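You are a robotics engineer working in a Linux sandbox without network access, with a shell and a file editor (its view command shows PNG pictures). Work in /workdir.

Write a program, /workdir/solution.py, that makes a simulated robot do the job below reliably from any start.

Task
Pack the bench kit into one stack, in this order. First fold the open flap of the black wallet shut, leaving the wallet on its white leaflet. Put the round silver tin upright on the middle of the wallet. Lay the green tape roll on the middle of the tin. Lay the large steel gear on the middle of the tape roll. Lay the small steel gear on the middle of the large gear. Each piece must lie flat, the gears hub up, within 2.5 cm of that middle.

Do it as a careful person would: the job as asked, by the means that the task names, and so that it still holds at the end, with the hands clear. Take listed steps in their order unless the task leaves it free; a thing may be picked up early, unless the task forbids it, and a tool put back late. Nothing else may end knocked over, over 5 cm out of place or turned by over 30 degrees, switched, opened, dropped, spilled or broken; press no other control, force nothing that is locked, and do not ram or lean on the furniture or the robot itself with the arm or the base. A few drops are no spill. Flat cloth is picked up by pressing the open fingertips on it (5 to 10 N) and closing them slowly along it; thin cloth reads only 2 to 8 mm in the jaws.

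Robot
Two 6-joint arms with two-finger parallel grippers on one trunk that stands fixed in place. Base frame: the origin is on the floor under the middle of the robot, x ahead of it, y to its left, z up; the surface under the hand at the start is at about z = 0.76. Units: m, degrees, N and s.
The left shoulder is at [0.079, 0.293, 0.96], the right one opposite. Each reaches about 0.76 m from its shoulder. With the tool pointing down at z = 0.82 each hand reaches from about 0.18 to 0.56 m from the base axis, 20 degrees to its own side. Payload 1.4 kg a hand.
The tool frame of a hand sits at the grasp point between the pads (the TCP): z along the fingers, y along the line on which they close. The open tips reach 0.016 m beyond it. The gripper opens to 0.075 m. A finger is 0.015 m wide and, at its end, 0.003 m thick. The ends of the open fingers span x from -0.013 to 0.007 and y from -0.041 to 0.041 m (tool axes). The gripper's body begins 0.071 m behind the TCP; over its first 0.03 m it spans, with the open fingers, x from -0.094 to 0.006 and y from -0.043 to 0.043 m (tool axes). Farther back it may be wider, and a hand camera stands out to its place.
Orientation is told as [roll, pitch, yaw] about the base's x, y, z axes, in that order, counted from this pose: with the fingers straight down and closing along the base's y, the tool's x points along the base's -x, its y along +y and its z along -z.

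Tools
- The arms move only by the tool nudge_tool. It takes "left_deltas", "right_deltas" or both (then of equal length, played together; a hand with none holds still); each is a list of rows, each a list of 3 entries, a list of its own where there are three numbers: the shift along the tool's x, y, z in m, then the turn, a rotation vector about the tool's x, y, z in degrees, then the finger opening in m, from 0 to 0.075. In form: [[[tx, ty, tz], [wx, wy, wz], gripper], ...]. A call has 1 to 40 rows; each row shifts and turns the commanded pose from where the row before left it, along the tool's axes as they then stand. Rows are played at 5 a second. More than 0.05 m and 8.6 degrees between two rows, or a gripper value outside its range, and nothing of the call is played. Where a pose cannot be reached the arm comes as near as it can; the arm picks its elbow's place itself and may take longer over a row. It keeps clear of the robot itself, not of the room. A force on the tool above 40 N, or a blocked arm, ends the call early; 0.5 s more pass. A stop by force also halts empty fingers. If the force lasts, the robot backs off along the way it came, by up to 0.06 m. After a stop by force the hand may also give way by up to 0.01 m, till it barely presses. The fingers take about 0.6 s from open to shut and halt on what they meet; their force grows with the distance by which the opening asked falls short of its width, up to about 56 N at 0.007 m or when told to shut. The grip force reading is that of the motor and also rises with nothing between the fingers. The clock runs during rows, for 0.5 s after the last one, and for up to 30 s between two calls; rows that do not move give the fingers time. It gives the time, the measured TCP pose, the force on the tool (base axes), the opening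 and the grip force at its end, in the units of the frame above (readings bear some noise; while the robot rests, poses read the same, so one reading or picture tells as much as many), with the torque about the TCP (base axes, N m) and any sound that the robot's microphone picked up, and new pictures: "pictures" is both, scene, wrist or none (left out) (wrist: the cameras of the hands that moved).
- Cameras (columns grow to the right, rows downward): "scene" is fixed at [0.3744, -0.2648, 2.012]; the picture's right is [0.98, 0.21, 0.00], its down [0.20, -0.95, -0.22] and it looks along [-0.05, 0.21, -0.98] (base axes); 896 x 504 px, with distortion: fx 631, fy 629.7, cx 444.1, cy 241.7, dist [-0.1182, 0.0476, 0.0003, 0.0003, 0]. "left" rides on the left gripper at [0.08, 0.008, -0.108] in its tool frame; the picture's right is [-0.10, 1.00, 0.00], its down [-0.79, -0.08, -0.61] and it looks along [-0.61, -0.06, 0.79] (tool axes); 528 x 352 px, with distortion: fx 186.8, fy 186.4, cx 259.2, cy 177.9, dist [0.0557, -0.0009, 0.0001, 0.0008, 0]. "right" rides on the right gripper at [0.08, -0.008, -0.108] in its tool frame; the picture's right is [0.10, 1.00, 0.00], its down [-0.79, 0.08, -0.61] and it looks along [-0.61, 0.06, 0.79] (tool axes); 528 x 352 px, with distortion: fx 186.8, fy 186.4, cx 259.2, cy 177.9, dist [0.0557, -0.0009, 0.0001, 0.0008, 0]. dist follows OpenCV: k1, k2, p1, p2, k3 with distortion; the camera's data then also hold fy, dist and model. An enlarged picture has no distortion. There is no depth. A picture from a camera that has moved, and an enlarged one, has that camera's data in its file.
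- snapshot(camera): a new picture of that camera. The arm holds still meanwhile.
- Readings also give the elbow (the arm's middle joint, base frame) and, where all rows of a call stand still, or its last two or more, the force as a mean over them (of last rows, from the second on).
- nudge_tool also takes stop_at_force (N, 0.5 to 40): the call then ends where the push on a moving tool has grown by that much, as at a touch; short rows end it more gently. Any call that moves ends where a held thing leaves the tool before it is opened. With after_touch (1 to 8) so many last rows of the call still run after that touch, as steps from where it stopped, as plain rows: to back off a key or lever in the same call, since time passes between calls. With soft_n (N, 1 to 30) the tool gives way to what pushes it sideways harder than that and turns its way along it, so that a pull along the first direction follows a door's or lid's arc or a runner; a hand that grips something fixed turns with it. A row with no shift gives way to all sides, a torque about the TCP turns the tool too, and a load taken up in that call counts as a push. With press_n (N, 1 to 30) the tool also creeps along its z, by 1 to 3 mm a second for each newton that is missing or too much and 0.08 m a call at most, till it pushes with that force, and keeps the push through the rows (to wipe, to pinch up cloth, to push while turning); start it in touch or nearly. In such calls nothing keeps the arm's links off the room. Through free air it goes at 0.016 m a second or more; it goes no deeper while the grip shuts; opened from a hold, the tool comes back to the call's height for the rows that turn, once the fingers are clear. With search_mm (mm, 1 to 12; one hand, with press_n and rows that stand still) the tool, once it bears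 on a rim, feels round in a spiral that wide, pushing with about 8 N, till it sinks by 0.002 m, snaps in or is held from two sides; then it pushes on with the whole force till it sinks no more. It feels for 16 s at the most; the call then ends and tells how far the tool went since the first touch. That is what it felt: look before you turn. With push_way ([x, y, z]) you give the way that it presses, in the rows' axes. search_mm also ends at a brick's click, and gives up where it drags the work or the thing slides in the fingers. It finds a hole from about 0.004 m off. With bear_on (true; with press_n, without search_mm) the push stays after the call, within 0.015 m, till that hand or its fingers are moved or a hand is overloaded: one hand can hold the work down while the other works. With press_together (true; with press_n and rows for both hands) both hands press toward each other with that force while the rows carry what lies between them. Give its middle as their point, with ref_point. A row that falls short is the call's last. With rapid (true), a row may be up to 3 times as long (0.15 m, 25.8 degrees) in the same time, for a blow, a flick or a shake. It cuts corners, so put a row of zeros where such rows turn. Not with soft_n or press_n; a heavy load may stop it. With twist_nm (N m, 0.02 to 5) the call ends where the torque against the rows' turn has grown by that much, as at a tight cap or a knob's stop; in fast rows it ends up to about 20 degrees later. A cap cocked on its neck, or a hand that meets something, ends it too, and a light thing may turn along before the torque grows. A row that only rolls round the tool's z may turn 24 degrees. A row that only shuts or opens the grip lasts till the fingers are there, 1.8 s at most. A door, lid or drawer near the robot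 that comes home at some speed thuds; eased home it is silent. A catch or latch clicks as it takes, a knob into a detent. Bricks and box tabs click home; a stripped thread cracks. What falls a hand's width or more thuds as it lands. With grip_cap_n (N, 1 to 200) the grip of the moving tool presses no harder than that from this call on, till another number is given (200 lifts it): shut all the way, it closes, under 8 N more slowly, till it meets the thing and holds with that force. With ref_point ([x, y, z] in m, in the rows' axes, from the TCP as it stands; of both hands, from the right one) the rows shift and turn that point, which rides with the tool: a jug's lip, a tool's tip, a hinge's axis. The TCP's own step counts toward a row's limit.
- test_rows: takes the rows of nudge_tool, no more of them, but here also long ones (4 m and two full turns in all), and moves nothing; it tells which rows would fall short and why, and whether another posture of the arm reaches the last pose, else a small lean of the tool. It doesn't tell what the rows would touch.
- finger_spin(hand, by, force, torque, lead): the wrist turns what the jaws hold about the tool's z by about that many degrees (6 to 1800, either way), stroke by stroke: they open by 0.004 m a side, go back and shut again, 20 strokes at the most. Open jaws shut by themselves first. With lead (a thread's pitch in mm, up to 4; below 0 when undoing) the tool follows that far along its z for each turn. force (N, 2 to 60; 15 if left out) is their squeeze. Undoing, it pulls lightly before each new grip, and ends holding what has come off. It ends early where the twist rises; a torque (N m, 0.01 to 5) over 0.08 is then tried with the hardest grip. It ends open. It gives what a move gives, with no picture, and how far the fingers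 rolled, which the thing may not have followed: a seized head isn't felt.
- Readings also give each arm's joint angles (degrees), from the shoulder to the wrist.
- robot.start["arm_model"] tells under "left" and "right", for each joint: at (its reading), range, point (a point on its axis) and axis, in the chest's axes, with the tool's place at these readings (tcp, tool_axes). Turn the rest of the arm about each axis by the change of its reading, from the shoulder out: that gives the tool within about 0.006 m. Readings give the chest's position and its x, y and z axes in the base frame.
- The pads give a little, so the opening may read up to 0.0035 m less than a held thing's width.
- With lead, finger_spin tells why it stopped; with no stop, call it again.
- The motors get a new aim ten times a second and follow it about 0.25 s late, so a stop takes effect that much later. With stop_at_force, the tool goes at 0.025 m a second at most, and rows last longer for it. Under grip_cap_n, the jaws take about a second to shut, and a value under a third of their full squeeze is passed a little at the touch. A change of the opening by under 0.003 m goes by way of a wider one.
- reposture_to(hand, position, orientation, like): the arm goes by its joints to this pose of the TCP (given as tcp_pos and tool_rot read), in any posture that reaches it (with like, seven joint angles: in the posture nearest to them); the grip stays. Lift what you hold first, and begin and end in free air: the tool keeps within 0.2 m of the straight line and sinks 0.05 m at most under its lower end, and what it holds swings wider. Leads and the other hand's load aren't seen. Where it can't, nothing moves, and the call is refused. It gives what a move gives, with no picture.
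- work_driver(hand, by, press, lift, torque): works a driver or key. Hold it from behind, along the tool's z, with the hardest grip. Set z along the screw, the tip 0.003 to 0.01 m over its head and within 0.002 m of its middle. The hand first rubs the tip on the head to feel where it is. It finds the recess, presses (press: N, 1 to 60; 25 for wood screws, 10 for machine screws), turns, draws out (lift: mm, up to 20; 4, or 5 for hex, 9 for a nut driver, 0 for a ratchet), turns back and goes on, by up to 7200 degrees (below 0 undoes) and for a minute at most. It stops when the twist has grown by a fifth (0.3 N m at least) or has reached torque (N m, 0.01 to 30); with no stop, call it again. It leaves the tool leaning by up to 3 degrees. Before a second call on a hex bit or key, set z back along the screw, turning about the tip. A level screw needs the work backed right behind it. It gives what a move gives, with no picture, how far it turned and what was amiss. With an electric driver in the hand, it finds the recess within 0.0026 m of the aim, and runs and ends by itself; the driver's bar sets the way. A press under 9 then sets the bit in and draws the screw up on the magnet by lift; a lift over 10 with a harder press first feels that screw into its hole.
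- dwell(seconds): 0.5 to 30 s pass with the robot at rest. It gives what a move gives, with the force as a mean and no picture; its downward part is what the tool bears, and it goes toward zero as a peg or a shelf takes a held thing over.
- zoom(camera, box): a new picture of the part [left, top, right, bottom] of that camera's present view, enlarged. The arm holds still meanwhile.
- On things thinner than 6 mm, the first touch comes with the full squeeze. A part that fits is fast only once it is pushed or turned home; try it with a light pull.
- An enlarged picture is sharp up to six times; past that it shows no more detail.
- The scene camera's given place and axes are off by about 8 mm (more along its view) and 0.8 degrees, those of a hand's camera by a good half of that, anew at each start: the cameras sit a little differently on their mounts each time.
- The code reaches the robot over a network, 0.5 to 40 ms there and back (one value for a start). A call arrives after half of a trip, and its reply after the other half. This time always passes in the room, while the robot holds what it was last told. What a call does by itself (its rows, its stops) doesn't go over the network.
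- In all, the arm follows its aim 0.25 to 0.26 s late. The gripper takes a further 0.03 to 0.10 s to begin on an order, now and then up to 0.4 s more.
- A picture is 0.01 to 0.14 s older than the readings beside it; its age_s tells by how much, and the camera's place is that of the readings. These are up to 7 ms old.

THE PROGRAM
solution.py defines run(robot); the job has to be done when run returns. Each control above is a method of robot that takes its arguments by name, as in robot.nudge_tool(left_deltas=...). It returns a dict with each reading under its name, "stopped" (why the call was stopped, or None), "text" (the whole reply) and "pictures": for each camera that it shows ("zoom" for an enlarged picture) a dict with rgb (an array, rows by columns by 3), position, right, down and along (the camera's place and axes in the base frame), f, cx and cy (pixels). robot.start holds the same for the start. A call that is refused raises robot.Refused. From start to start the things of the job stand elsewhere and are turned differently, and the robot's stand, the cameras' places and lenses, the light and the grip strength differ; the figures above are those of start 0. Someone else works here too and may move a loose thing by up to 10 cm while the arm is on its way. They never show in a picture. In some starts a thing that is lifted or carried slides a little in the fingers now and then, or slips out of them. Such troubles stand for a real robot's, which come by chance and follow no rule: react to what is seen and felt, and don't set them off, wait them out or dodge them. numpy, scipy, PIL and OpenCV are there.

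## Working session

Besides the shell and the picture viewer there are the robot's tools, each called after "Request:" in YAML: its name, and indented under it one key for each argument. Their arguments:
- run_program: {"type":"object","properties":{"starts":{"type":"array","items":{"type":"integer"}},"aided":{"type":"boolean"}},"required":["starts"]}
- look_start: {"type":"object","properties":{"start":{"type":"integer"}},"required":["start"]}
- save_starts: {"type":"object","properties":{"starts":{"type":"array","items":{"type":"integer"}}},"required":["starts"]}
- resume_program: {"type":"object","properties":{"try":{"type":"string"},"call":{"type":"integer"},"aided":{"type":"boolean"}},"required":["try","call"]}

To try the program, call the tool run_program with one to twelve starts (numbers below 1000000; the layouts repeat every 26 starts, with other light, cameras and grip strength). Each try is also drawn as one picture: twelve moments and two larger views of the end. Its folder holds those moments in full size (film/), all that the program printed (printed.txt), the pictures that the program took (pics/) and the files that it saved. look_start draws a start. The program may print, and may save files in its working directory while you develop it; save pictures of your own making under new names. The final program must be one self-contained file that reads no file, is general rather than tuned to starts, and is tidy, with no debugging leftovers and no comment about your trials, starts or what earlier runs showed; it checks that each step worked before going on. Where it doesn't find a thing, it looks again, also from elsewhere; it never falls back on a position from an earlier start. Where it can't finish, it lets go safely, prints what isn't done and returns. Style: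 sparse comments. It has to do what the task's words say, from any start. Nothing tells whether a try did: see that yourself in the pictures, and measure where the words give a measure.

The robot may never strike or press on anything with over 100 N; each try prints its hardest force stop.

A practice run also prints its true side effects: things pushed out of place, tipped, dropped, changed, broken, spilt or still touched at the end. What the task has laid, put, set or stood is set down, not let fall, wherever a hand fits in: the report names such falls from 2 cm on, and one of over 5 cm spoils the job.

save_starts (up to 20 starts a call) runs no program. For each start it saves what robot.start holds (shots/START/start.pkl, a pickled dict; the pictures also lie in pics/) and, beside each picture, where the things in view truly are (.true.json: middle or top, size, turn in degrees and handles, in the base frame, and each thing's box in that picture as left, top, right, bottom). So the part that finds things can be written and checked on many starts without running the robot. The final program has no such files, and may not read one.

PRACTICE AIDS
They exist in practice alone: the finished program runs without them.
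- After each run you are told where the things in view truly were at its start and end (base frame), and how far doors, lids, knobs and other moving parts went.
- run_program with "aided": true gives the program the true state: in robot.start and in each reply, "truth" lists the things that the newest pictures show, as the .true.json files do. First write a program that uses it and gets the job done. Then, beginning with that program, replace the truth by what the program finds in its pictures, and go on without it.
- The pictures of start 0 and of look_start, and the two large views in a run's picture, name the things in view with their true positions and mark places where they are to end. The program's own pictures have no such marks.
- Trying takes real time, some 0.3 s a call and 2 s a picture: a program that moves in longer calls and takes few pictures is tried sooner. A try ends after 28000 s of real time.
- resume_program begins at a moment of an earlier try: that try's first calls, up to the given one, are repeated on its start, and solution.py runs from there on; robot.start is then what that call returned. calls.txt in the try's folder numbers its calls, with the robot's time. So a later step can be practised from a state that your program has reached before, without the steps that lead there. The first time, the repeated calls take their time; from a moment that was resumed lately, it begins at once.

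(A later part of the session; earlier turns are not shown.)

```bash
cd /workdir && cat arm.py && diff arm.py old/arm_ctx11.py
```

```text
from vis import *

DOWN = np.diag([-1.0, 1.0, -1.0])
OPEN = 0.075
CLEAR = TABLE + 0.235
PARK = np.radians([-70, 5, 92, 62, 90, 0])
STICK = np.radians([0.2, 0, 0.34, 0.2, 0.22, 0.18])
CREEP = 0.1


class Failed(Exception):
    """A step did not work out."""


def tool_axes(heading, tilt, spin=0.0):
    """Fingers pointing down, leaned by tilt toward the heading, then spun about themselves (degrees)."""
    return Rotation.from_euler("ZYZ", [heading, -tilt, spin], degrees=True).as_matrix() @ DOWN


def moved(pose, by):
    return Pose(pose.pos + by, pose.axes)


def cross(a, b):
    return np.array([a[1] * b[2] - a[2] * b[1], a[2] * b[0] - a[0] * b[2], a[0] * b[1] - a[1] * b[0]])


def angle_about(axis, a, b):
    return np.arctan2(axis @ cross(a, b), a @ b - (a @ axis) * (b @ axis))


def finger_points(side, width, step=0.004):
    points = []
    for z in np.arange(0.016, -0.067, -step):
        thick = np.interp(z, [-0.054, -0.014, 0.016], [0.026, 0.006, 0.0025])
        back = np.interp(z, [-0.052, -0.039, -0.012, 0.016], [-0.095, -0.06, -0.03, -0.004])
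        for x in np.linspace(0.0065, back, 2 + int((0.0065 - back) / (2 * step))):
            points += [[x, side * (width / 2 + t), z] for t in (0, thick)]
    return np.array(points)


def box_points(low, high, step=0.025):
    grid = [np.linspace(a, b, 2 + int((b - a) / step)) for a, b in zip(low, high)]
    return np.stack(np.meshgrid(*grid), -1).reshape(-1, 3)


BODY = np.vstack([box_points([-0.095, -0.043, -0.086], [0.006, 0.043, -0.066]),
                  box_points([-0.074, -0.029, -0.21], [-0.016, 0.029, -0.1], 0.03),
                  box_points([-0.01, 0, -0.125], [0.06, 0, -0.125])[::4],
                  box_points([0.071, -0.022, -0.138], [0.101, 0.022, -0.108], 0.05)])


def hand_points(width):
    return np.vstack([finger_points(-1, width, 0.008), finger_points(1, width, 0.008), BODY])


HULL = hand_points(OPEN)


class Chain:
    """Kinematics of an arm with a swivel, three parallel joints and a wrist of two crossing ones."""

    def __init__(self, start, side):
        model = start["arm_model"][side]
        chest = Pose(start["chest position"], np.array(start["chest axes"]).T)
        used = [i for i, axis in enumerate(model["axis"]) if np.linalg.norm(axis) > 0.5]
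        self.zero = np.radians(model["at"])[used]
        self.low, self.high = np.radians(model["range"])[used].T
        points = chest.apply(np.array(model["point"])[used])
        axes = unit(np.array(model["axis"])[used] @ chest.axes.T)
        axes[1:4] = pitch = unit(axes[1] - axes[0] * (axes[0] @ axes[1]))
        axes[4] = unit(axes[4] - pitch * (pitch @ axes[4]))
        axes[5] = unit(axes[5] - axes[4] * (axes[4] @ axes[5]))
        points[4:] = points[5] + axes[5] * (axes[5] @ (points[4] - points[5]))
        self.points, self.axes = points - np.outer((points - points[0]) @ pitch, pitch), axes
        tool = chest @ Pose(model["tcp"], np.array(model["tool_axes"]).T)
        self.tool = Pose(tool.pos, Rotation.from_matrix(tool.axes).as_matrix())

    def links(self, q):
        frames = [Pose([0, 0, 0])]
        for axis, point, angle in zip(self.axes, self.points, q - self.zero):
            spin = turn(axis * angle)
            frames.append(frames[-1] @ Pose(point - spin @ point, spin))
        return frames[1:]

    def forward(self, q):
        return self.links(q)[-1] @ self.tool

    def forearm(self, pose):
        """Points along the underside of the forearm and wrist."""
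        frames = self.links(self.solve(pose)[0])
        elbow, cuff, wrist = (frames[i].apply(self.points[i]) for i in (2, 3, 4))
        line = np.vstack([np.linspace(elbow, cuff, 14), np.linspace(cuff, wrist, 5)]) - 0.03 * UP
        return np.vstack([line + side * frames[0].axes @ self.axes[1] for side in (-0.03, 0, 0.03)])

    def solve(self, pose):
        """Joint angles for a pose, and the room left there (degrees to a limit, or mm of reach)."""
        foot, shoulder, elbow, cuff, wrist, _ = self.points
        swivel, pitch, _, _, yaw, roll = self.axes
        goal = pose.apply(self.tool.local(wrist)) - foot
        first = angle_about(swivel, wrist - foot, goal)
        back = turn(-first * swivel)
        rest = back @ pose.axes @ self.tool.axes.T
        total = angle_about(pitch, cross(pitch, roll), cross(pitch, rest @ roll))
        rest = turn(-total * pitch) @ rest
        fifth = angle_about(yaw, roll, rest @ roll)
        sixth = angle_about(roll, yaw, turn(-fifth * yaw) @ rest @ yaw)
        span = back @ goal + foot + turn(total * pitch) @ (cuff - wrist) - shoulder
        upper, lower = elbow - shoulder, cuff - elbow
        a, b, c = (np.sqrt(v @ v) for v in (upper, lower, span))
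        bend = angle_about(pitch, upper, lower)
        third = np.sign(bend) * np.arccos(np.clip((c * c - a * a - b * b) / (2 * a * b), -1, 0.998)) - bend
        second = angle_about(pitch, upper + turn(third * pitch) @ lower, span)
        q = self.zero + [first, second, third, total - second - third, fifth, sixth]
        q = (q + np.pi) % (2 * np.pi) - np.pi
        return q, min(np.degrees(np.minimum(q - self.low, self.high - q).min()), 700 * (a + b - c))

    def margin(self, *poses):
        return min(self.solve(pose)[1] for pose in poses)

    def sticking(self, q):
        """How far each joint's aim has to lead before it slips; for the shoulder that grows with the reach."""
        wrist = self.forward(q).apply(self.tool.local(self.points[4]))
        return STICK + [0, 0.035 * np.hypot(*(wrist - self.points[1])[:2]), 0, 0, 0, 0]


class Arm:
    def __init__(self, robot, side):
        self.robot, self.side, self.outward = robot, side, 1 if side == "left" else -1
        self.chain = Chain(robot.start, side)
        self.read(robot.start)
        self.aim, self.bias, self.axes, self.opening = self.q.copy(), np.zeros(3), self.pose.axes, OPEN
        self.mount, self.camera, self.lens = Pose([0, 0, 0]), None, None
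        self.drift, self.other = np.zeros(3), None

    def read(self, reply):
        side = self.side
        axes = Rotation.from_euler("xyz", reply[side + "_tool_rot"], degrees=True).as_matrix() @ DOWN
        self.pose = Pose(reply[side + "_tcp_pos"], axes)
        self.q = self.chain.solve(self.pose)[0]
        self.width, self.joints = reply[side + "_gripper_width"], reply[side + "_joint angles"]
        self.force = np.array(reply[side + "_force"])  #D

    @property
    def here(self):
        """The tool's measured place, with the attitude that it was last given."""
        return Pose(self.pose.pos, self.axes)

    def heading(self, point):
        way = point - self.chain.points[0]
        return np.degrees(np.arctan2(way[1], way[0]))

    def rows(self, path):
        poses = [self.chain.forward(q) for q in (self.aim, *path)]
        steps = [a.inverse() @ b for a, b in zip(poses, poses[1:])]
        rows = [[step.pos.tolist(), np.degrees(turn_of(step.axes)).tolist(), float(self.opening)] for step in steps]
        return {self.side + "_deltas": rows}

    def play(self, path, **options):
        """Send one row for each set of joint angles."""
        path = np.clip(path, self.chain.low + 0.02, self.chain.high - 0.02)
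        for first in range(0, len(path), 40):
            part = path[first:first + 40]
            try:
                reply = self.robot.nudge_tool(**self.rows(part), **options)
            except self.robot.Refused as error:
                raise Failed(f"the {self.side} arm refused a move: {error}") from error
            self.read(reply)
            self.aim = part[-1]
            odd = [l for l in reply["text"].splitlines() if not l.startswith(("left_", "right_", "time", "chest", "stops so far")) and "allow a turn" not in l]  #D
            if odd: print("         TEXT", *odd)  #D
            behind_aim = np.linalg.norm(self.chain.forward(self.aim).pos - self.pose.pos)
            if reply["stopped"] or "out of reach" in reply["text"] or behind_aim > 0.05:
                print("STOP", reply["time"], self.width)  #D
                self.other.read(reply)
                for arm in (self, self.other):
                    arm.reset(arm.q)
                raise Failed(f"the {self.side} arm did not get through ({reply['stopped'] or 'held back'})")

    def reset(self, q):
        """Give a pose outright, since a stop leaves the robot's own aim unknown for both arms."""
        pose = self.chain.forward(q)
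        angles = Rotation.from_matrix(pose.axes @ DOWN).as_euler("xyz", degrees=True)
        self.aim, self.axes, self.bias = q.copy(), pose.axes, np.zeros(3)
        with suppress(self.robot.Refused):
            self.read(self.robot.reposture_to(hand=self.side, position=pose.pos.tolist(),
                                              orientation=angles.tolist(), like=list(self.joints)))

    def reaches(self, *poses):
        """Whether the arm can travel to the first pose and on through the others without meeting the robot."""
        goals = [self.chain.solve(pose)[0] for pose in poses]
        with suppress(self.robot.Refused):
            return "fall short" not in self.robot.test_rows(**self.rows(self.way_to(goals[0]) + goals[1:]))["text"]
        return True

    def between(self, goals, bend=0.2):
        """Joint angles in short enough steps from the present aim through the goals; bend limits the elbow's."""
        path, q = [], self.aim
        for goal in goals:
            poses = [self.chain.forward(q + (goal - q) * t) for t in np.linspace(0, 1, 5)]
            moves = [a.inverse() @ b for a, b in zip(poses, poses[1:])]
            size = max(max(np.linalg.norm(m.pos) / 0.04, np.linalg.norm(turn_of(m.axes)) / 0.13) for m in moves)
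            count = int(np.ceil(max(1, 4 * size, abs(goal - q)[2] / bend)))
            path += [q + (goal - q) * (i + 1) / count for i in range(count)]
            q = goal
        return path

    def move(self, *poses, step=0.02, free=True, firm=False):
        """Straight lines through the poses, with the aim ahead by what the joints' friction takes up.

        What a free move misses by is made up for in the following ones. In a firm move, a joint
        that already trails by more than its friction explains keeps that lead.
        """
        path, last, before = [], self.pose, self.q
        offset = self.chain.solve(moved(last, self.bias))[0] - before
        most = self.chain.sticking(before) + 0.02 * firm
        lead = np.clip(self.aim - before - offset, -most, most)
        kept = lead * firm
        for pose in poses:
            spin = turn_of(pose.axes @ last.axes.T)
            count = int(np.ceil(max(np.linalg.norm(pose.pos - last.pos) / step, np.linalg.norm(spin) / 0.1, 1)))
            for t in np.arange(1, count + 1) / count:
                stop = Pose(last.pos + t * (pose.pos - last.pos), turn(t * spin) @ last.axes)
                q, room = self.chain.solve(stop)
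                if room < -4:
                    raise Failed(f"out of the {self.side} arm's reach")
                most = self.chain.sticking(q)
                ahead = np.clip(lead + (1 / CREEP - 1) * (q - before), np.minimum(-most, kept), np.maximum(most, kept))
                if abs(ahead - lead)[1] > 0.006:
                    path.append(before + offset + ahead)
                offset = self.chain.solve(moved(stop, self.bias))[0] - q
                path.append(q + offset + ahead)
                before, lead = q, ahead
            last = pose
        self.play(self.between(path, 0.033))
        self.axes = self.axes if firm else last.axes
        if free:
            if room < 40 or np.linalg.norm(last.pos - self.pose.pos) > 0.005:
                self.rest()
            self.bias = np.clip(self.bias + 0.35 * np.clip(last.pos - self.pose.pos, -0.006, 0.006), -0.008, 0.008)
        print("         nudge" if firm else "         move", np.round((self.pose.pos - last.pos) * 1e3, 1), np.round(self.bias * 1e3, 1), "" if free else "c", "lag", np.round(np.degrees(self.aim - self.q)[:4], 2), "lead", np.round(np.degrees(lead)[:4], 2), "room %.0f" % room)  #D

    def rest(self):
        """Let the arm stop swinging, so that its readings and its camera's pictures agree."""
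        for _ in range(4):
            before = self.pose.pos
            self.read(self.robot.dwell(seconds=0.5))
            if np.linalg.norm(self.pose.pos - before) < 0.001:
                break
            print("         rest", np.round((self.pose.pos - before) * 1e3, 1))  #D

    def shift(self, by, **options):
        self.move(moved(self.here, by), **options)

    def nudge(self, pos, free=True, step=0.0045):
        """A short, slow correction that leaves the attitude as it is."""
        self.move(Pose(pos, self.pose.axes), step=step, free=free, firm=True)

    def settle(self, pos, level=0.001, height=0.002, tries=3):
        """Go to a place, correcting until the soft joints have brought the tool there."""
        for _ in range(tries):
            miss = pos - self.pose.pos
            if np.hypot(*miss[:2]) < level and abs(miss[2]) < height:
                break
            self.nudge(pos)

    def follow(self, pose):
        """One short, slow step that may push something light."""
        self.move(pose, step=0.007, free=False)
        if np.linalg.norm(pose.pos - self.pose.pos) > 0.016:
            raise Failed(f"something is in the way of the {self.side} hand")

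    def lower(self, pos, beyond=0.0, step=0.0045):
        """Sink to a place and that far beyond it; True if something stalls the tool on the way."""
        short = 0.0
        trace = []  #D
        for _ in range(20):
            height = self.pose.pos[2]
            gap = height - pos[2]
            if gap + beyond < 0.0015:
                break
            sink = min(gap - 0.008, 0.02) if gap > 0.013 else min(gap + beyond, max(gap, 0.005))
            if short > 0.003:
                sink = min(sink, 0.004)
                self.press(sink)
            else:
                self.nudge(np.r_[pos[:2], height - sink], gap > 0.013, step)
            sunk = height - self.pose.pos[2]
            short = max(short + sink - sunk, 0) if sunk < 0.7 * sink else 0.0
            trace.append("%.1f(%.1f)" % ((self.pose.pos[2] - pos[2]) * 1e3, (sink - sunk) * 1e3))  #D
            if short > 0.009 and sunk < 0.4 * sink:
                print("      stall", *trace, np.round((self.pose.pos - pos)[:2] * 1e3, 1))  #D
                return True
        print("      lower", *trace, np.round((self.pose.pos - pos)[:2] * 1e3, 1))  #D
        return False

    def press(self, depth):
        """Take up the joints' friction and sink the aim in the way that makes a blocked tool push straight down."""
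        height = self.chain.forward(self.aim).pos[2]
        slope = np.array([self.chain.forward(self.aim + 1e-4 * e).pos[2] - height for e in np.eye(6)]) / 1e-4
        most = self.chain.sticking(self.q) * (np.abs(slope) > 0.05)
        slack = -np.sign(slope) * most - np.clip(self.aim - self.q, -most, most)
        self.play([self.aim + slack - depth * slope / (slope @ slope)])

    def grip(self, opening, **options):
        self.opening = float(np.clip(opening, 0, OPEN))
        self.play([self.aim] * 2, **options)

    def drawn_in(self, pose):
        """The pose, moved toward or away from the shoulder as far as the reach demands."""
        inward = unit((self.chain.points[0] - pose.pos) * [1, 1, 0])
        poses = [moved(pose, back * inward) for back in (0, 0.01, 0.02, 0.04, 0.07, 0.1, -0.03, -0.06)]
        return max(poses, key=lambda p: min(self.chain.margin(p), 4))

    def raised(self, q):
        """The joint angles with the shoulder drawn back until the whole hand is clear of the bench's things."""
        while self.chain.forward(q).apply(HULL)[:, 2].min() < CLEAR and q[1] > self.chain.low[1] + 0.1:
            q = q - [0, 0.02, 0, 0, 0, 0]
        return q

    def back_off(self):
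        """Lift the fingers off whatever they touch and draw them back along themselves."""
        if self.pose.pos[2] < TABLE + 0.14:
            lifted = self.drawn_in(moved(self.here, 0.025 * UP))
            with suppress(Failed):
                self.move(lifted, self.drawn_in(moved(lifted, -0.06 * lifted.axes[:, 2])), free=False)

    def way_to(self, q):
        """Rise, cross high above the bench, drawn in if the way round is long, and sink to joint angles."""
        wide = abs(q[0] - self.aim[0]) > 0.7
        stops = [self.raised(self.aim), *(np.r_[a[0], PARK[1:]] for a in (self.aim, q) if wide), self.raised(q)]
        way = [self.raised(a + t * (b - a)) for a, b in zip(stops, stops[1:])
               for t in np.linspace(0, 1, 2 + int(np.abs(b - a).max() / 0.4))[1:]]
        return [stops[0], *way, q]

    def swing(self, q):
        self.play(self.between(self.way_to(q)))
        self.axes = self.chain.forward(q).axes

    @property
    def parked(self):
        return np.abs(self.aim - PARK).max() < 0.01

    def park(self):
        if not self.parked:
            self.swing(PARK)

    def withdraw(self):
        """Park, first swinging away from the other arm while rising."""
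        lifted = self.drawn_in(moved(self.here, 0.025 * UP))
        self.move(lifted, free=False)
        self.play(self.between([self.raised(self.aim - [0.3, 0, 0, 0, 0, 0])]))
        self.park()

    def travel(self, pose):
        """Go to a pose from anywhere; the way down is made in short steps, to notice a touch."""
        if self.chain.margin(pose) < 0:
            raise Failed(f"out of the {self.side} arm's reach")
        if self.parked:
            self.reset(PARK)
        above = self.chain.solve(self.drawn_in(moved(pose, 0.05 * UP)))[0]
        high = self.raised(above)
        self.swing(high)
        count = max(0, 1 + int((self.pose.pos[2] - pose.pos[2] - 0.05) / 0.04))
        for stop in [self.chain.forward(q) for q in np.linspace(high, above, count + 1)[1:]] + [pose]:
            self.move(stop)
            if np.linalg.norm(stop.pos - self.pose.pos) > 0.015:
                self.move(stop, step=0.007, free=False)
            if np.linalg.norm(stop.pos - self.pose.pos) > 0.02:
                raise Failed(f"something is in the way of the {self.side} arm")

    def carry(self, pose):
        """Round the shoulder to a pose, all the way at its height or the present one, whichever is greater."""
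        height = max(pose.pos[2], self.pose.pos[2])
        ends = [self.drawn_in(Pose([*p.pos[:2], height], p.axes)) for p in (self.here, pose)]
        first, last = (self.chain.solve(end)[0] for end in ends)
        count = 2 + int(np.linalg.norm(ends[1].pos - ends[0].pos) / 0.08)
        way = [self.chain.forward(q) for q in np.linspace(first, last, count)]
        self.move(*(Pose([*p.pos[:2], height], p.axes) for p in way), pose)

    def upright(self, points):
        """The least leaning attitude in which the tool comfortably reaches all points."""
        choices = [tool_axes(self.heading(points[0]), tilt) for tilt in range(15, 58, 3)]
        return max(choices, key=lambda axes: min(self.chain.margin(*(Pose(p, axes) for p in points)), 20))
196,197c196,197
<     def between(self, goals, bend=0.2):
<         """Joint angles in short enough steps from the present aim through the goals; bend limits the elbow's."""
---
>     def between(self, goals, step=0.04):
>         """Joint angles in short enough steps from the present aim through the goals."""
202,203c202,203
<             size = max(max(np.linalg.norm(m.pos) / 0.04, np.linalg.norm(turn_of(m.axes)) / 0.13) for m in moves)
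<             count = int(np.ceil(max(1, 4 * size, abs(goal - q)[2] / bend)))
---
>             size = max(max(np.linalg.norm(m.pos) / step, np.linalg.norm(turn_of(m.axes)) / 0.13) for m in moves)
>             count = max(1, int(np.ceil(4 * size)))
235c235
<         self.play(self.between(path, 0.033))
---
>         self.play(self.between(path))
238,239d237
<             if room < 40 or np.linalg.norm(last.pos - self.pose.pos) > 0.005:
<                 self.rest()
242,250d239
< 
<     def rest(self):
<         """Let the arm stop swinging, so that its readings and its camera's pictures agree."""
<         for _ in range(4):
<             before = self.pose.pos
<             self.read(self.robot.dwell(seconds=0.5))
<             if np.linalg.norm(self.pose.pos - before) < 0.001:
<                 break
<             print("         rest", np.round((self.pose.pos - before) * 1e3, 1))  #D
```

```bash
cd /workdir && cat eyes.py
```

```text
from fold import *
from srch import *
from dbg import *  #D

ANY_ANGLE, WIDE_OPEN = range(0, 176, 8), range(96, 176, 8)
SCENE_SPREAD = [0.02, 0.02, 0.001, 0.001, 0.001, 0.2, 0.2]
HAND_SPREAD = [0.04, 0.04, 0.03, 0.08, 0.08, 0.1, 0.2]
AGAIN_SPREAD = [0.003, 0.003, 0.0015, 0.008, 0.008, 0.02, 0.2]
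SURE = {TIN: 0.76, TAPE: 0.7, LARGE: 0.36, SMALL: 0.36}
GOOD = {TIN: 0.74, TAPE: 0.78, LARGE: 0.58, SMALL: 0.6}
STACKED = {TIN: 0.6, TAPE: 0.7, LARGE: 0.5, SMALL: 0.645}
SEAT = MIDDLE - [0.004, 0, 0]
OFF_CENTRE = {TIN: 0.02, TAPE: 0.018, LARGE: 0.015, SMALL: 0.0075}


class Sight:
    """A thing as one hand saw it, and the turn that corrects that hand's reading of its own attitude."""

    def __init__(self, arm, seen, axes):
        self.skew, self.score = axes @ seen.axes.T, seen.score
        self.pose = Pose(arm.pose.pos + self.skew @ (seen.pos - arm.pose.pos), axes)

    def expected(self, arm):
        """How the thing should look from where the hand is now."""
        return Pose(arm.pose.pos + self.skew.T @ (self.pose.pos - arm.pose.pos), self.skew.T @ self.pose.axes)

    def command(self, pose):
        return Pose(pose.pos, self.skew.T @ pose.axes)

    def at(self, local):
        return self.command(self.pose @ local)


def level_sight(arm, seen):
    """A sight of something that lies level, unless it leans by more than the hand can be wrong."""
    lean = righting(seen.axes[:, 2], UP)
    return Sight(arm, seen, turn(lean * (np.linalg.norm(lean) < 0.15)) @ seen.axes)


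def at_height(point, view, height):
    """The point slid along the line of sight, along which the scene camera tells little."""
    return view.pos + (point - view.pos) * (height - view.pos[2]) / (point[2] - view.pos[2])


def grounded(point, view):
    """The point on the bench, unless it clearly lies higher."""
    return point if point[2] > TABLE + 0.013 else at_height(point, view, TABLE)


class Eyes:
    """Finds the things of the job with the scene camera and the hands' cameras."""

    def __init__(self, robot, arms):
        self.robot, self.arms = robot, arms
        self.scene = self.close_up = self.wallet = None
        self.places = {}

    def picture(self, camera):
        return View(self.robot.snapshot(camera=camera)["pictures"][camera])

    def zoom(self, camera, view, points, margin):
        """An enlarged picture of the points, with a margin (m) around them."""
        points = np.atleast_2d(points)
        uv, pad = view.project(points), margin / np.maximum(view.pixel(points), 1e-5)[:, None]
        low, high = np.maximum((uv - pad).min(0), 0), np.minimum((uv + pad).max(0), view.size)
        reach = np.clip(((high - low) / view.size).max(), 0.15, 0.99) * view.size / 2
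        centre = np.clip((low + high) / 2, reach, view.size - reach - 1)
        box = [int(v) for v in (*(centre - reach), *(centre + reach))]
        near = View(self.robot.zoom(camera=camera, box=box)["pictures"]["zoom"])
        near.tint = view.tint if camera == "scene" else near.tint
        return near

    def hand_view(self, arm, points, margin):
        """An enlarged picture from a hand, with its camera's true place and with the fingers masked."""
        lens = arm.pose @ arm.camera
        arm.lens.pos, arm.lens.axes = lens.pos, lens.axes
        view = self.zoom(arm.side, arm.lens, points, margin)
        camera = arm.pose @ arm.mount @ arm.pose.inverse() @ Pose(view.pos, view.axes)
        view.pos, view.axes = camera.pos, camera.axes
        view.cover(*(arm.pose.apply(finger_points(side, arm.width, 0.008)) for side in (-1, 1)))
        return view

    def calibrate(self, arm):
        """Find where the fingers truly are in the hand's camera, against another background if need be."""
        for swivel in (0.4, 0.8, 0):
            arm.lens = self.picture(arm.side)
            arm.camera = arm.pose.inverse() @ Pose(arm.lens.pos, arm.lens.axes)
            fingers = locate_fingers(self.zoom(arm.side, arm.lens, arm.pose.pos, 0.06), arm.pose, arm.width)
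            log("fingers", arm.side, fingers.score, arm.pose.local(fingers.pos) * 1e3)  #D
            if fingers.score > 0.8:
                arm.mount = fingers.inverse() @ arm.pose
                arm.park()
                return
            arm.swing(PARK + [swivel, 0, 0, 0, 0, 0])
        raise Failed(f"the {arm.side} hand's camera does not show its fingers clearly")

    def park(self):
        for arm in sorted(self.arms, key=lambda arm: -arm.pose.pos[2]):
            arm.park()

    def survey(self):
        self.park()
        self.scene = self.picture("scene")
        return self.scene

    def lookouts(self):
        """Views of the bench from the hands, for what the scene camera does not show."""
        for arm, heading in product(self.arms, (-40, -5, 30)):
            heading *= arm.outward
            way = np.array([np.cos(np.radians(heading)), np.sin(np.radians(heading)), 0])
            spot = np.r_[arm.chain.points[0][:2], TABLE] + 0.44 * way
            axes = tool_axes(heading, 12)
            arm.travel(Pose(spot - 0.255 * axes[:, 2], axes))
            yield spot, self.hand_view(arm, spot, 0.13)
            if heading in (30, -30):
                arm.park()

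    def best_wallet(self, view, guesses, angles):
        last = self.wallet
        if last:
            guesses = [guess for guess in guesses
                       if guess.axes[:, 0] @ last.axes[:, 0] > 0.6 and np.linalg.norm(guess.pos - last.pos) < 0.18]
        fits = [fit_wallet(view, guess, angles, 0.016, SCENE_SPREAD, 3) for guess in guesses]
        fits = [pose for pose in fits if pose.score > 0.55 and on_paper(pose, view) > 0.45]
        return max(fits, key=lambda pose: pose.merit + 2 * on_paper(pose, view), default=None)

    def find_wallet(self, angles):
        """The pose of the wallet's hinge on the bench, with the flap's angle."""
        scene = self.survey()
        best = self.wallet and self.best_wallet(scene, [self.wallet], angles)
        if best is None:
            best = (self.best_wallet(scene, wallet_guesses(scene, 3), angles)
                    or self.best_wallet(scene, wallet_guesses(scene, 8), angles))
        elif best.score < 0.85:
            best = self.best_wallet(scene, [best] + wallet_guesses(scene, 8), angles) or best
        if best is None:
            found = (self.best_wallet(view, wallet_guesses(view, 3), angles) for _, view in self.lookouts())
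            best = next(filter(None, found), None)
            scene = self.survey()
        if best is None:
            raise Failed("the wallet was not found")
        ends = best.apply(np.array([[-0.06, 0, 0], [0.06 if max(angles) > 90 else -0.05, 0, 0.03]]))
        self.close_up = self.zoom("scene", scene, ends, 0.085)
        closer = fit_wallet(self.close_up, Pose([*best.pos[:2], TABLE + PIVOT], best.axes), angles, 0.01, SCENE_SPREAD)
        record("scene", self.robot, self.close_up, best, Wallet(closer.angle), closer)  #D
        best = closer if closer.score > 0.6 else best
        level = turn(righting(best.axes[:, 2], UP)) @ best.axes
        self.wallet = Pose([*best.pos[:2], TABLE + PIVOT], level, best.score)
        self.wallet.angle = best.angle
        log("scene wallet", best.score, best.pos, "yaw", np.degrees(np.arctan2(level[1, 0], level[0, 0])), "angle", best.angle)  #D
        return self.wallet

    def see_wallet(self, arm, guess, angles, within, view=None):
        if view is None:
            slabs = [slab for angle in (angles[0], angles[-1], np.mean(angles)) for slab in Wallet(angle).slabs]
            view = self.hand_view(arm, guess.apply(np.vstack([slab.apply(Wallet.rim[::9, :3]) for slab in slabs])), 0.035)
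        seen = fit_wallet(view, guess, angles, within, *((HAND_SPREAD, 60) if within > 0.01 else (AGAIN_SPREAD, 8)))
        record("hand", self.robot, view, guess, Wallet(seen.angle), seen, angles, within)  #D
        sight = Sight(arm, seen, self.wallet.axes)
        sight.angle = seen.angle
        log("wallet", arm.side, seen.score, "off", (seen.pos - guess.pos) * 1e3, "angle", seen.angle, "skew", np.degrees(turn_of(sight.skew)))  #D
        return sight

    def inspect_wallet(self, arm, angles):
        """Take a hand's camera to the wallet and look at all of it."""
        guess = moved(self.wallet, arm.drift)
        middle = guess.apply(MIDDLE * (self.wallet.angle < 100))
        for distance, turned in ((0.17, 0), (0.2, 25)):
            choices = [tool_axes(arm.heading(middle) + turned * arm.outward, tilt) for tilt in range(15, 60, 5)]
            poses = [Pose(middle - distance * axes[:, 2] + 0.01 * UP, axes) for axes in choices]
            arm.travel(max(poses, key=lambda pose: min(arm.chain.margin(pose), 6)))
            sight = self.see_wallet(arm, guess, angles, 0.05)
            if sight.score > 0.6:
                break
        else:
            raise Failed("the wallet is not where it was seen")
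        if sight.score > 0.85 and not 10 < sight.angle < 100:
            arm.drift = (sight.pose.pos - self.wallet.pos) * [1, 1, 0]
            log("drift", arm.side, arm.drift * 1e3)  #D
        return sight

    def find(self, piece):
        """Where a piece stands; the hands have to be out of the way."""
        centres = [np.array([x, y, TABLE]) for x in (0.36, 0.57) for y in np.arange(-0.42, 0.64, 0.21)]
        centres.sort(key=lambda centre: np.linalg.norm(centre - self.wallet.pos * [0.7, 1, 1]))
        doubtful = []
        for centre in [self.places[piece]] + centres if piece in self.places else centres:
            tile = self.zoom("scene", self.scene, centre, 0.185)
            for other in PIECES:
                if other is piece or other not in self.places:
                    for pose in sightings(other, tile, tile.middle(), 0.36):
                        if pose.score > SURE[other]:
                            self.places[other] = grounded(pose.pos, tile)
                            log("found", other.name, pose.pos, pose.score)  #D
                            if other is piece:
                                return self.places[piece]
                            break
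                        doubtful += [pose] * (other is piece)
        doubtful.sort(key=lambda pose: -pose.score)
        closer = ((pose.pos, self.zoom("scene", self.scene, pose.pos, 0.07), 0.04) for pose in doubtful[:4])
        for centre, view, half in chain(closer, ((spot, view, 0.2) for spot, view in self.lookouts())):
            poses = [pose for rise in (0, 0.02) for pose in sightings(piece, view, centre + rise * UP, half + piece.radius)]
            best = max(poses, key=lambda pose: pose.score, default=Pose(centre))
            log("closer", piece.name, best.pos, best.score)  #D
            if best.score > SURE[piece]:
                self.places[piece] = grounded(best.pos, view)
                return self.places[piece]
        raise Failed(f"the {piece.name} was not found")

    def see(self, arm, piece, guess, within, view=None):
        """A piece's pose as the hand's camera shows it, or None; it looks harder if the first fit is poor."""
        if view is None:
            view = self.hand_view(arm, guess.pos + piece.face / 2 * UP, piece.radius + within + 0.004)
        rough = within > 0.01
        seen = locate(piece, view, guess, within, *((0.08, 0.014, 12) if rough else (0.024, 0.008, 5)))
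        if seen.score < GOOD[piece]:
            log("   poor", seen.score)  #D
            wider = locate(piece, view, guess, max(within, 0.016), 0.3, 0.024 if rough else 0.012, 12)
            seen = wider if wider.score > seen.score + 0.04 else seen
        record("piece", self.robot, view, guess, piece, seen, within)  #D
        log("see", piece.name, seen.score, "off", (seen.pos - guess.pos) * 1e3, "lean", np.degrees(righting(UP, seen.axes[:, 2]))[:2])  #D
        return seen if seen.score > GOOD[piece] - (0.03 if rough else 0.1) else None

    def count_stacked(self, most):
        """How many pieces lie properly on the wallet, the seat for the next, and that one's place if it is near."""
        middle = self.find_wallet([0]).apply(MIDDLE)
        view, stray = self.close_up, None
        for count in range(most, 0, -1):
            piece = PIECES[count - 1]
            floor = middle + sum(lower.height for lower in PIECES[:count - 1]) * UP
            top = locate(piece, view, Pose(floor), 0.035, 0.02, 0.008)
            record("stack", self.robot, view, Pose(floor), piece, top)  #D
            foot = at_height(top.pos, view, floor[2])
            log("stacked?", piece.name, top.score, (foot - middle) * 1e3)  #D
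            if top.score < STACKED[piece]:
                stray = None
                continue
            view.cover(*map(top.apply, piece.hulls))
            under = middle
            if count > 1:
                below = PIECES[count - 2]
                under = locate(below, view, Pose(floor - below.height * UP), 0.03, 0.02, 0.008)
                log("      on", below.name, under.score, (foot - at_height(under.pos, view, floor[2] - below.height)) * 1e3)  #D
                under = at_height(under.pos, view, floor[2] - below.height)
            if np.hypot(*(foot - under)[:2]) < OFF_CENTRE[piece]:
                return count, foot + piece.height * UP, stray
            stray = foot
        return 0, self.wallet.apply(SEAT), stray
```

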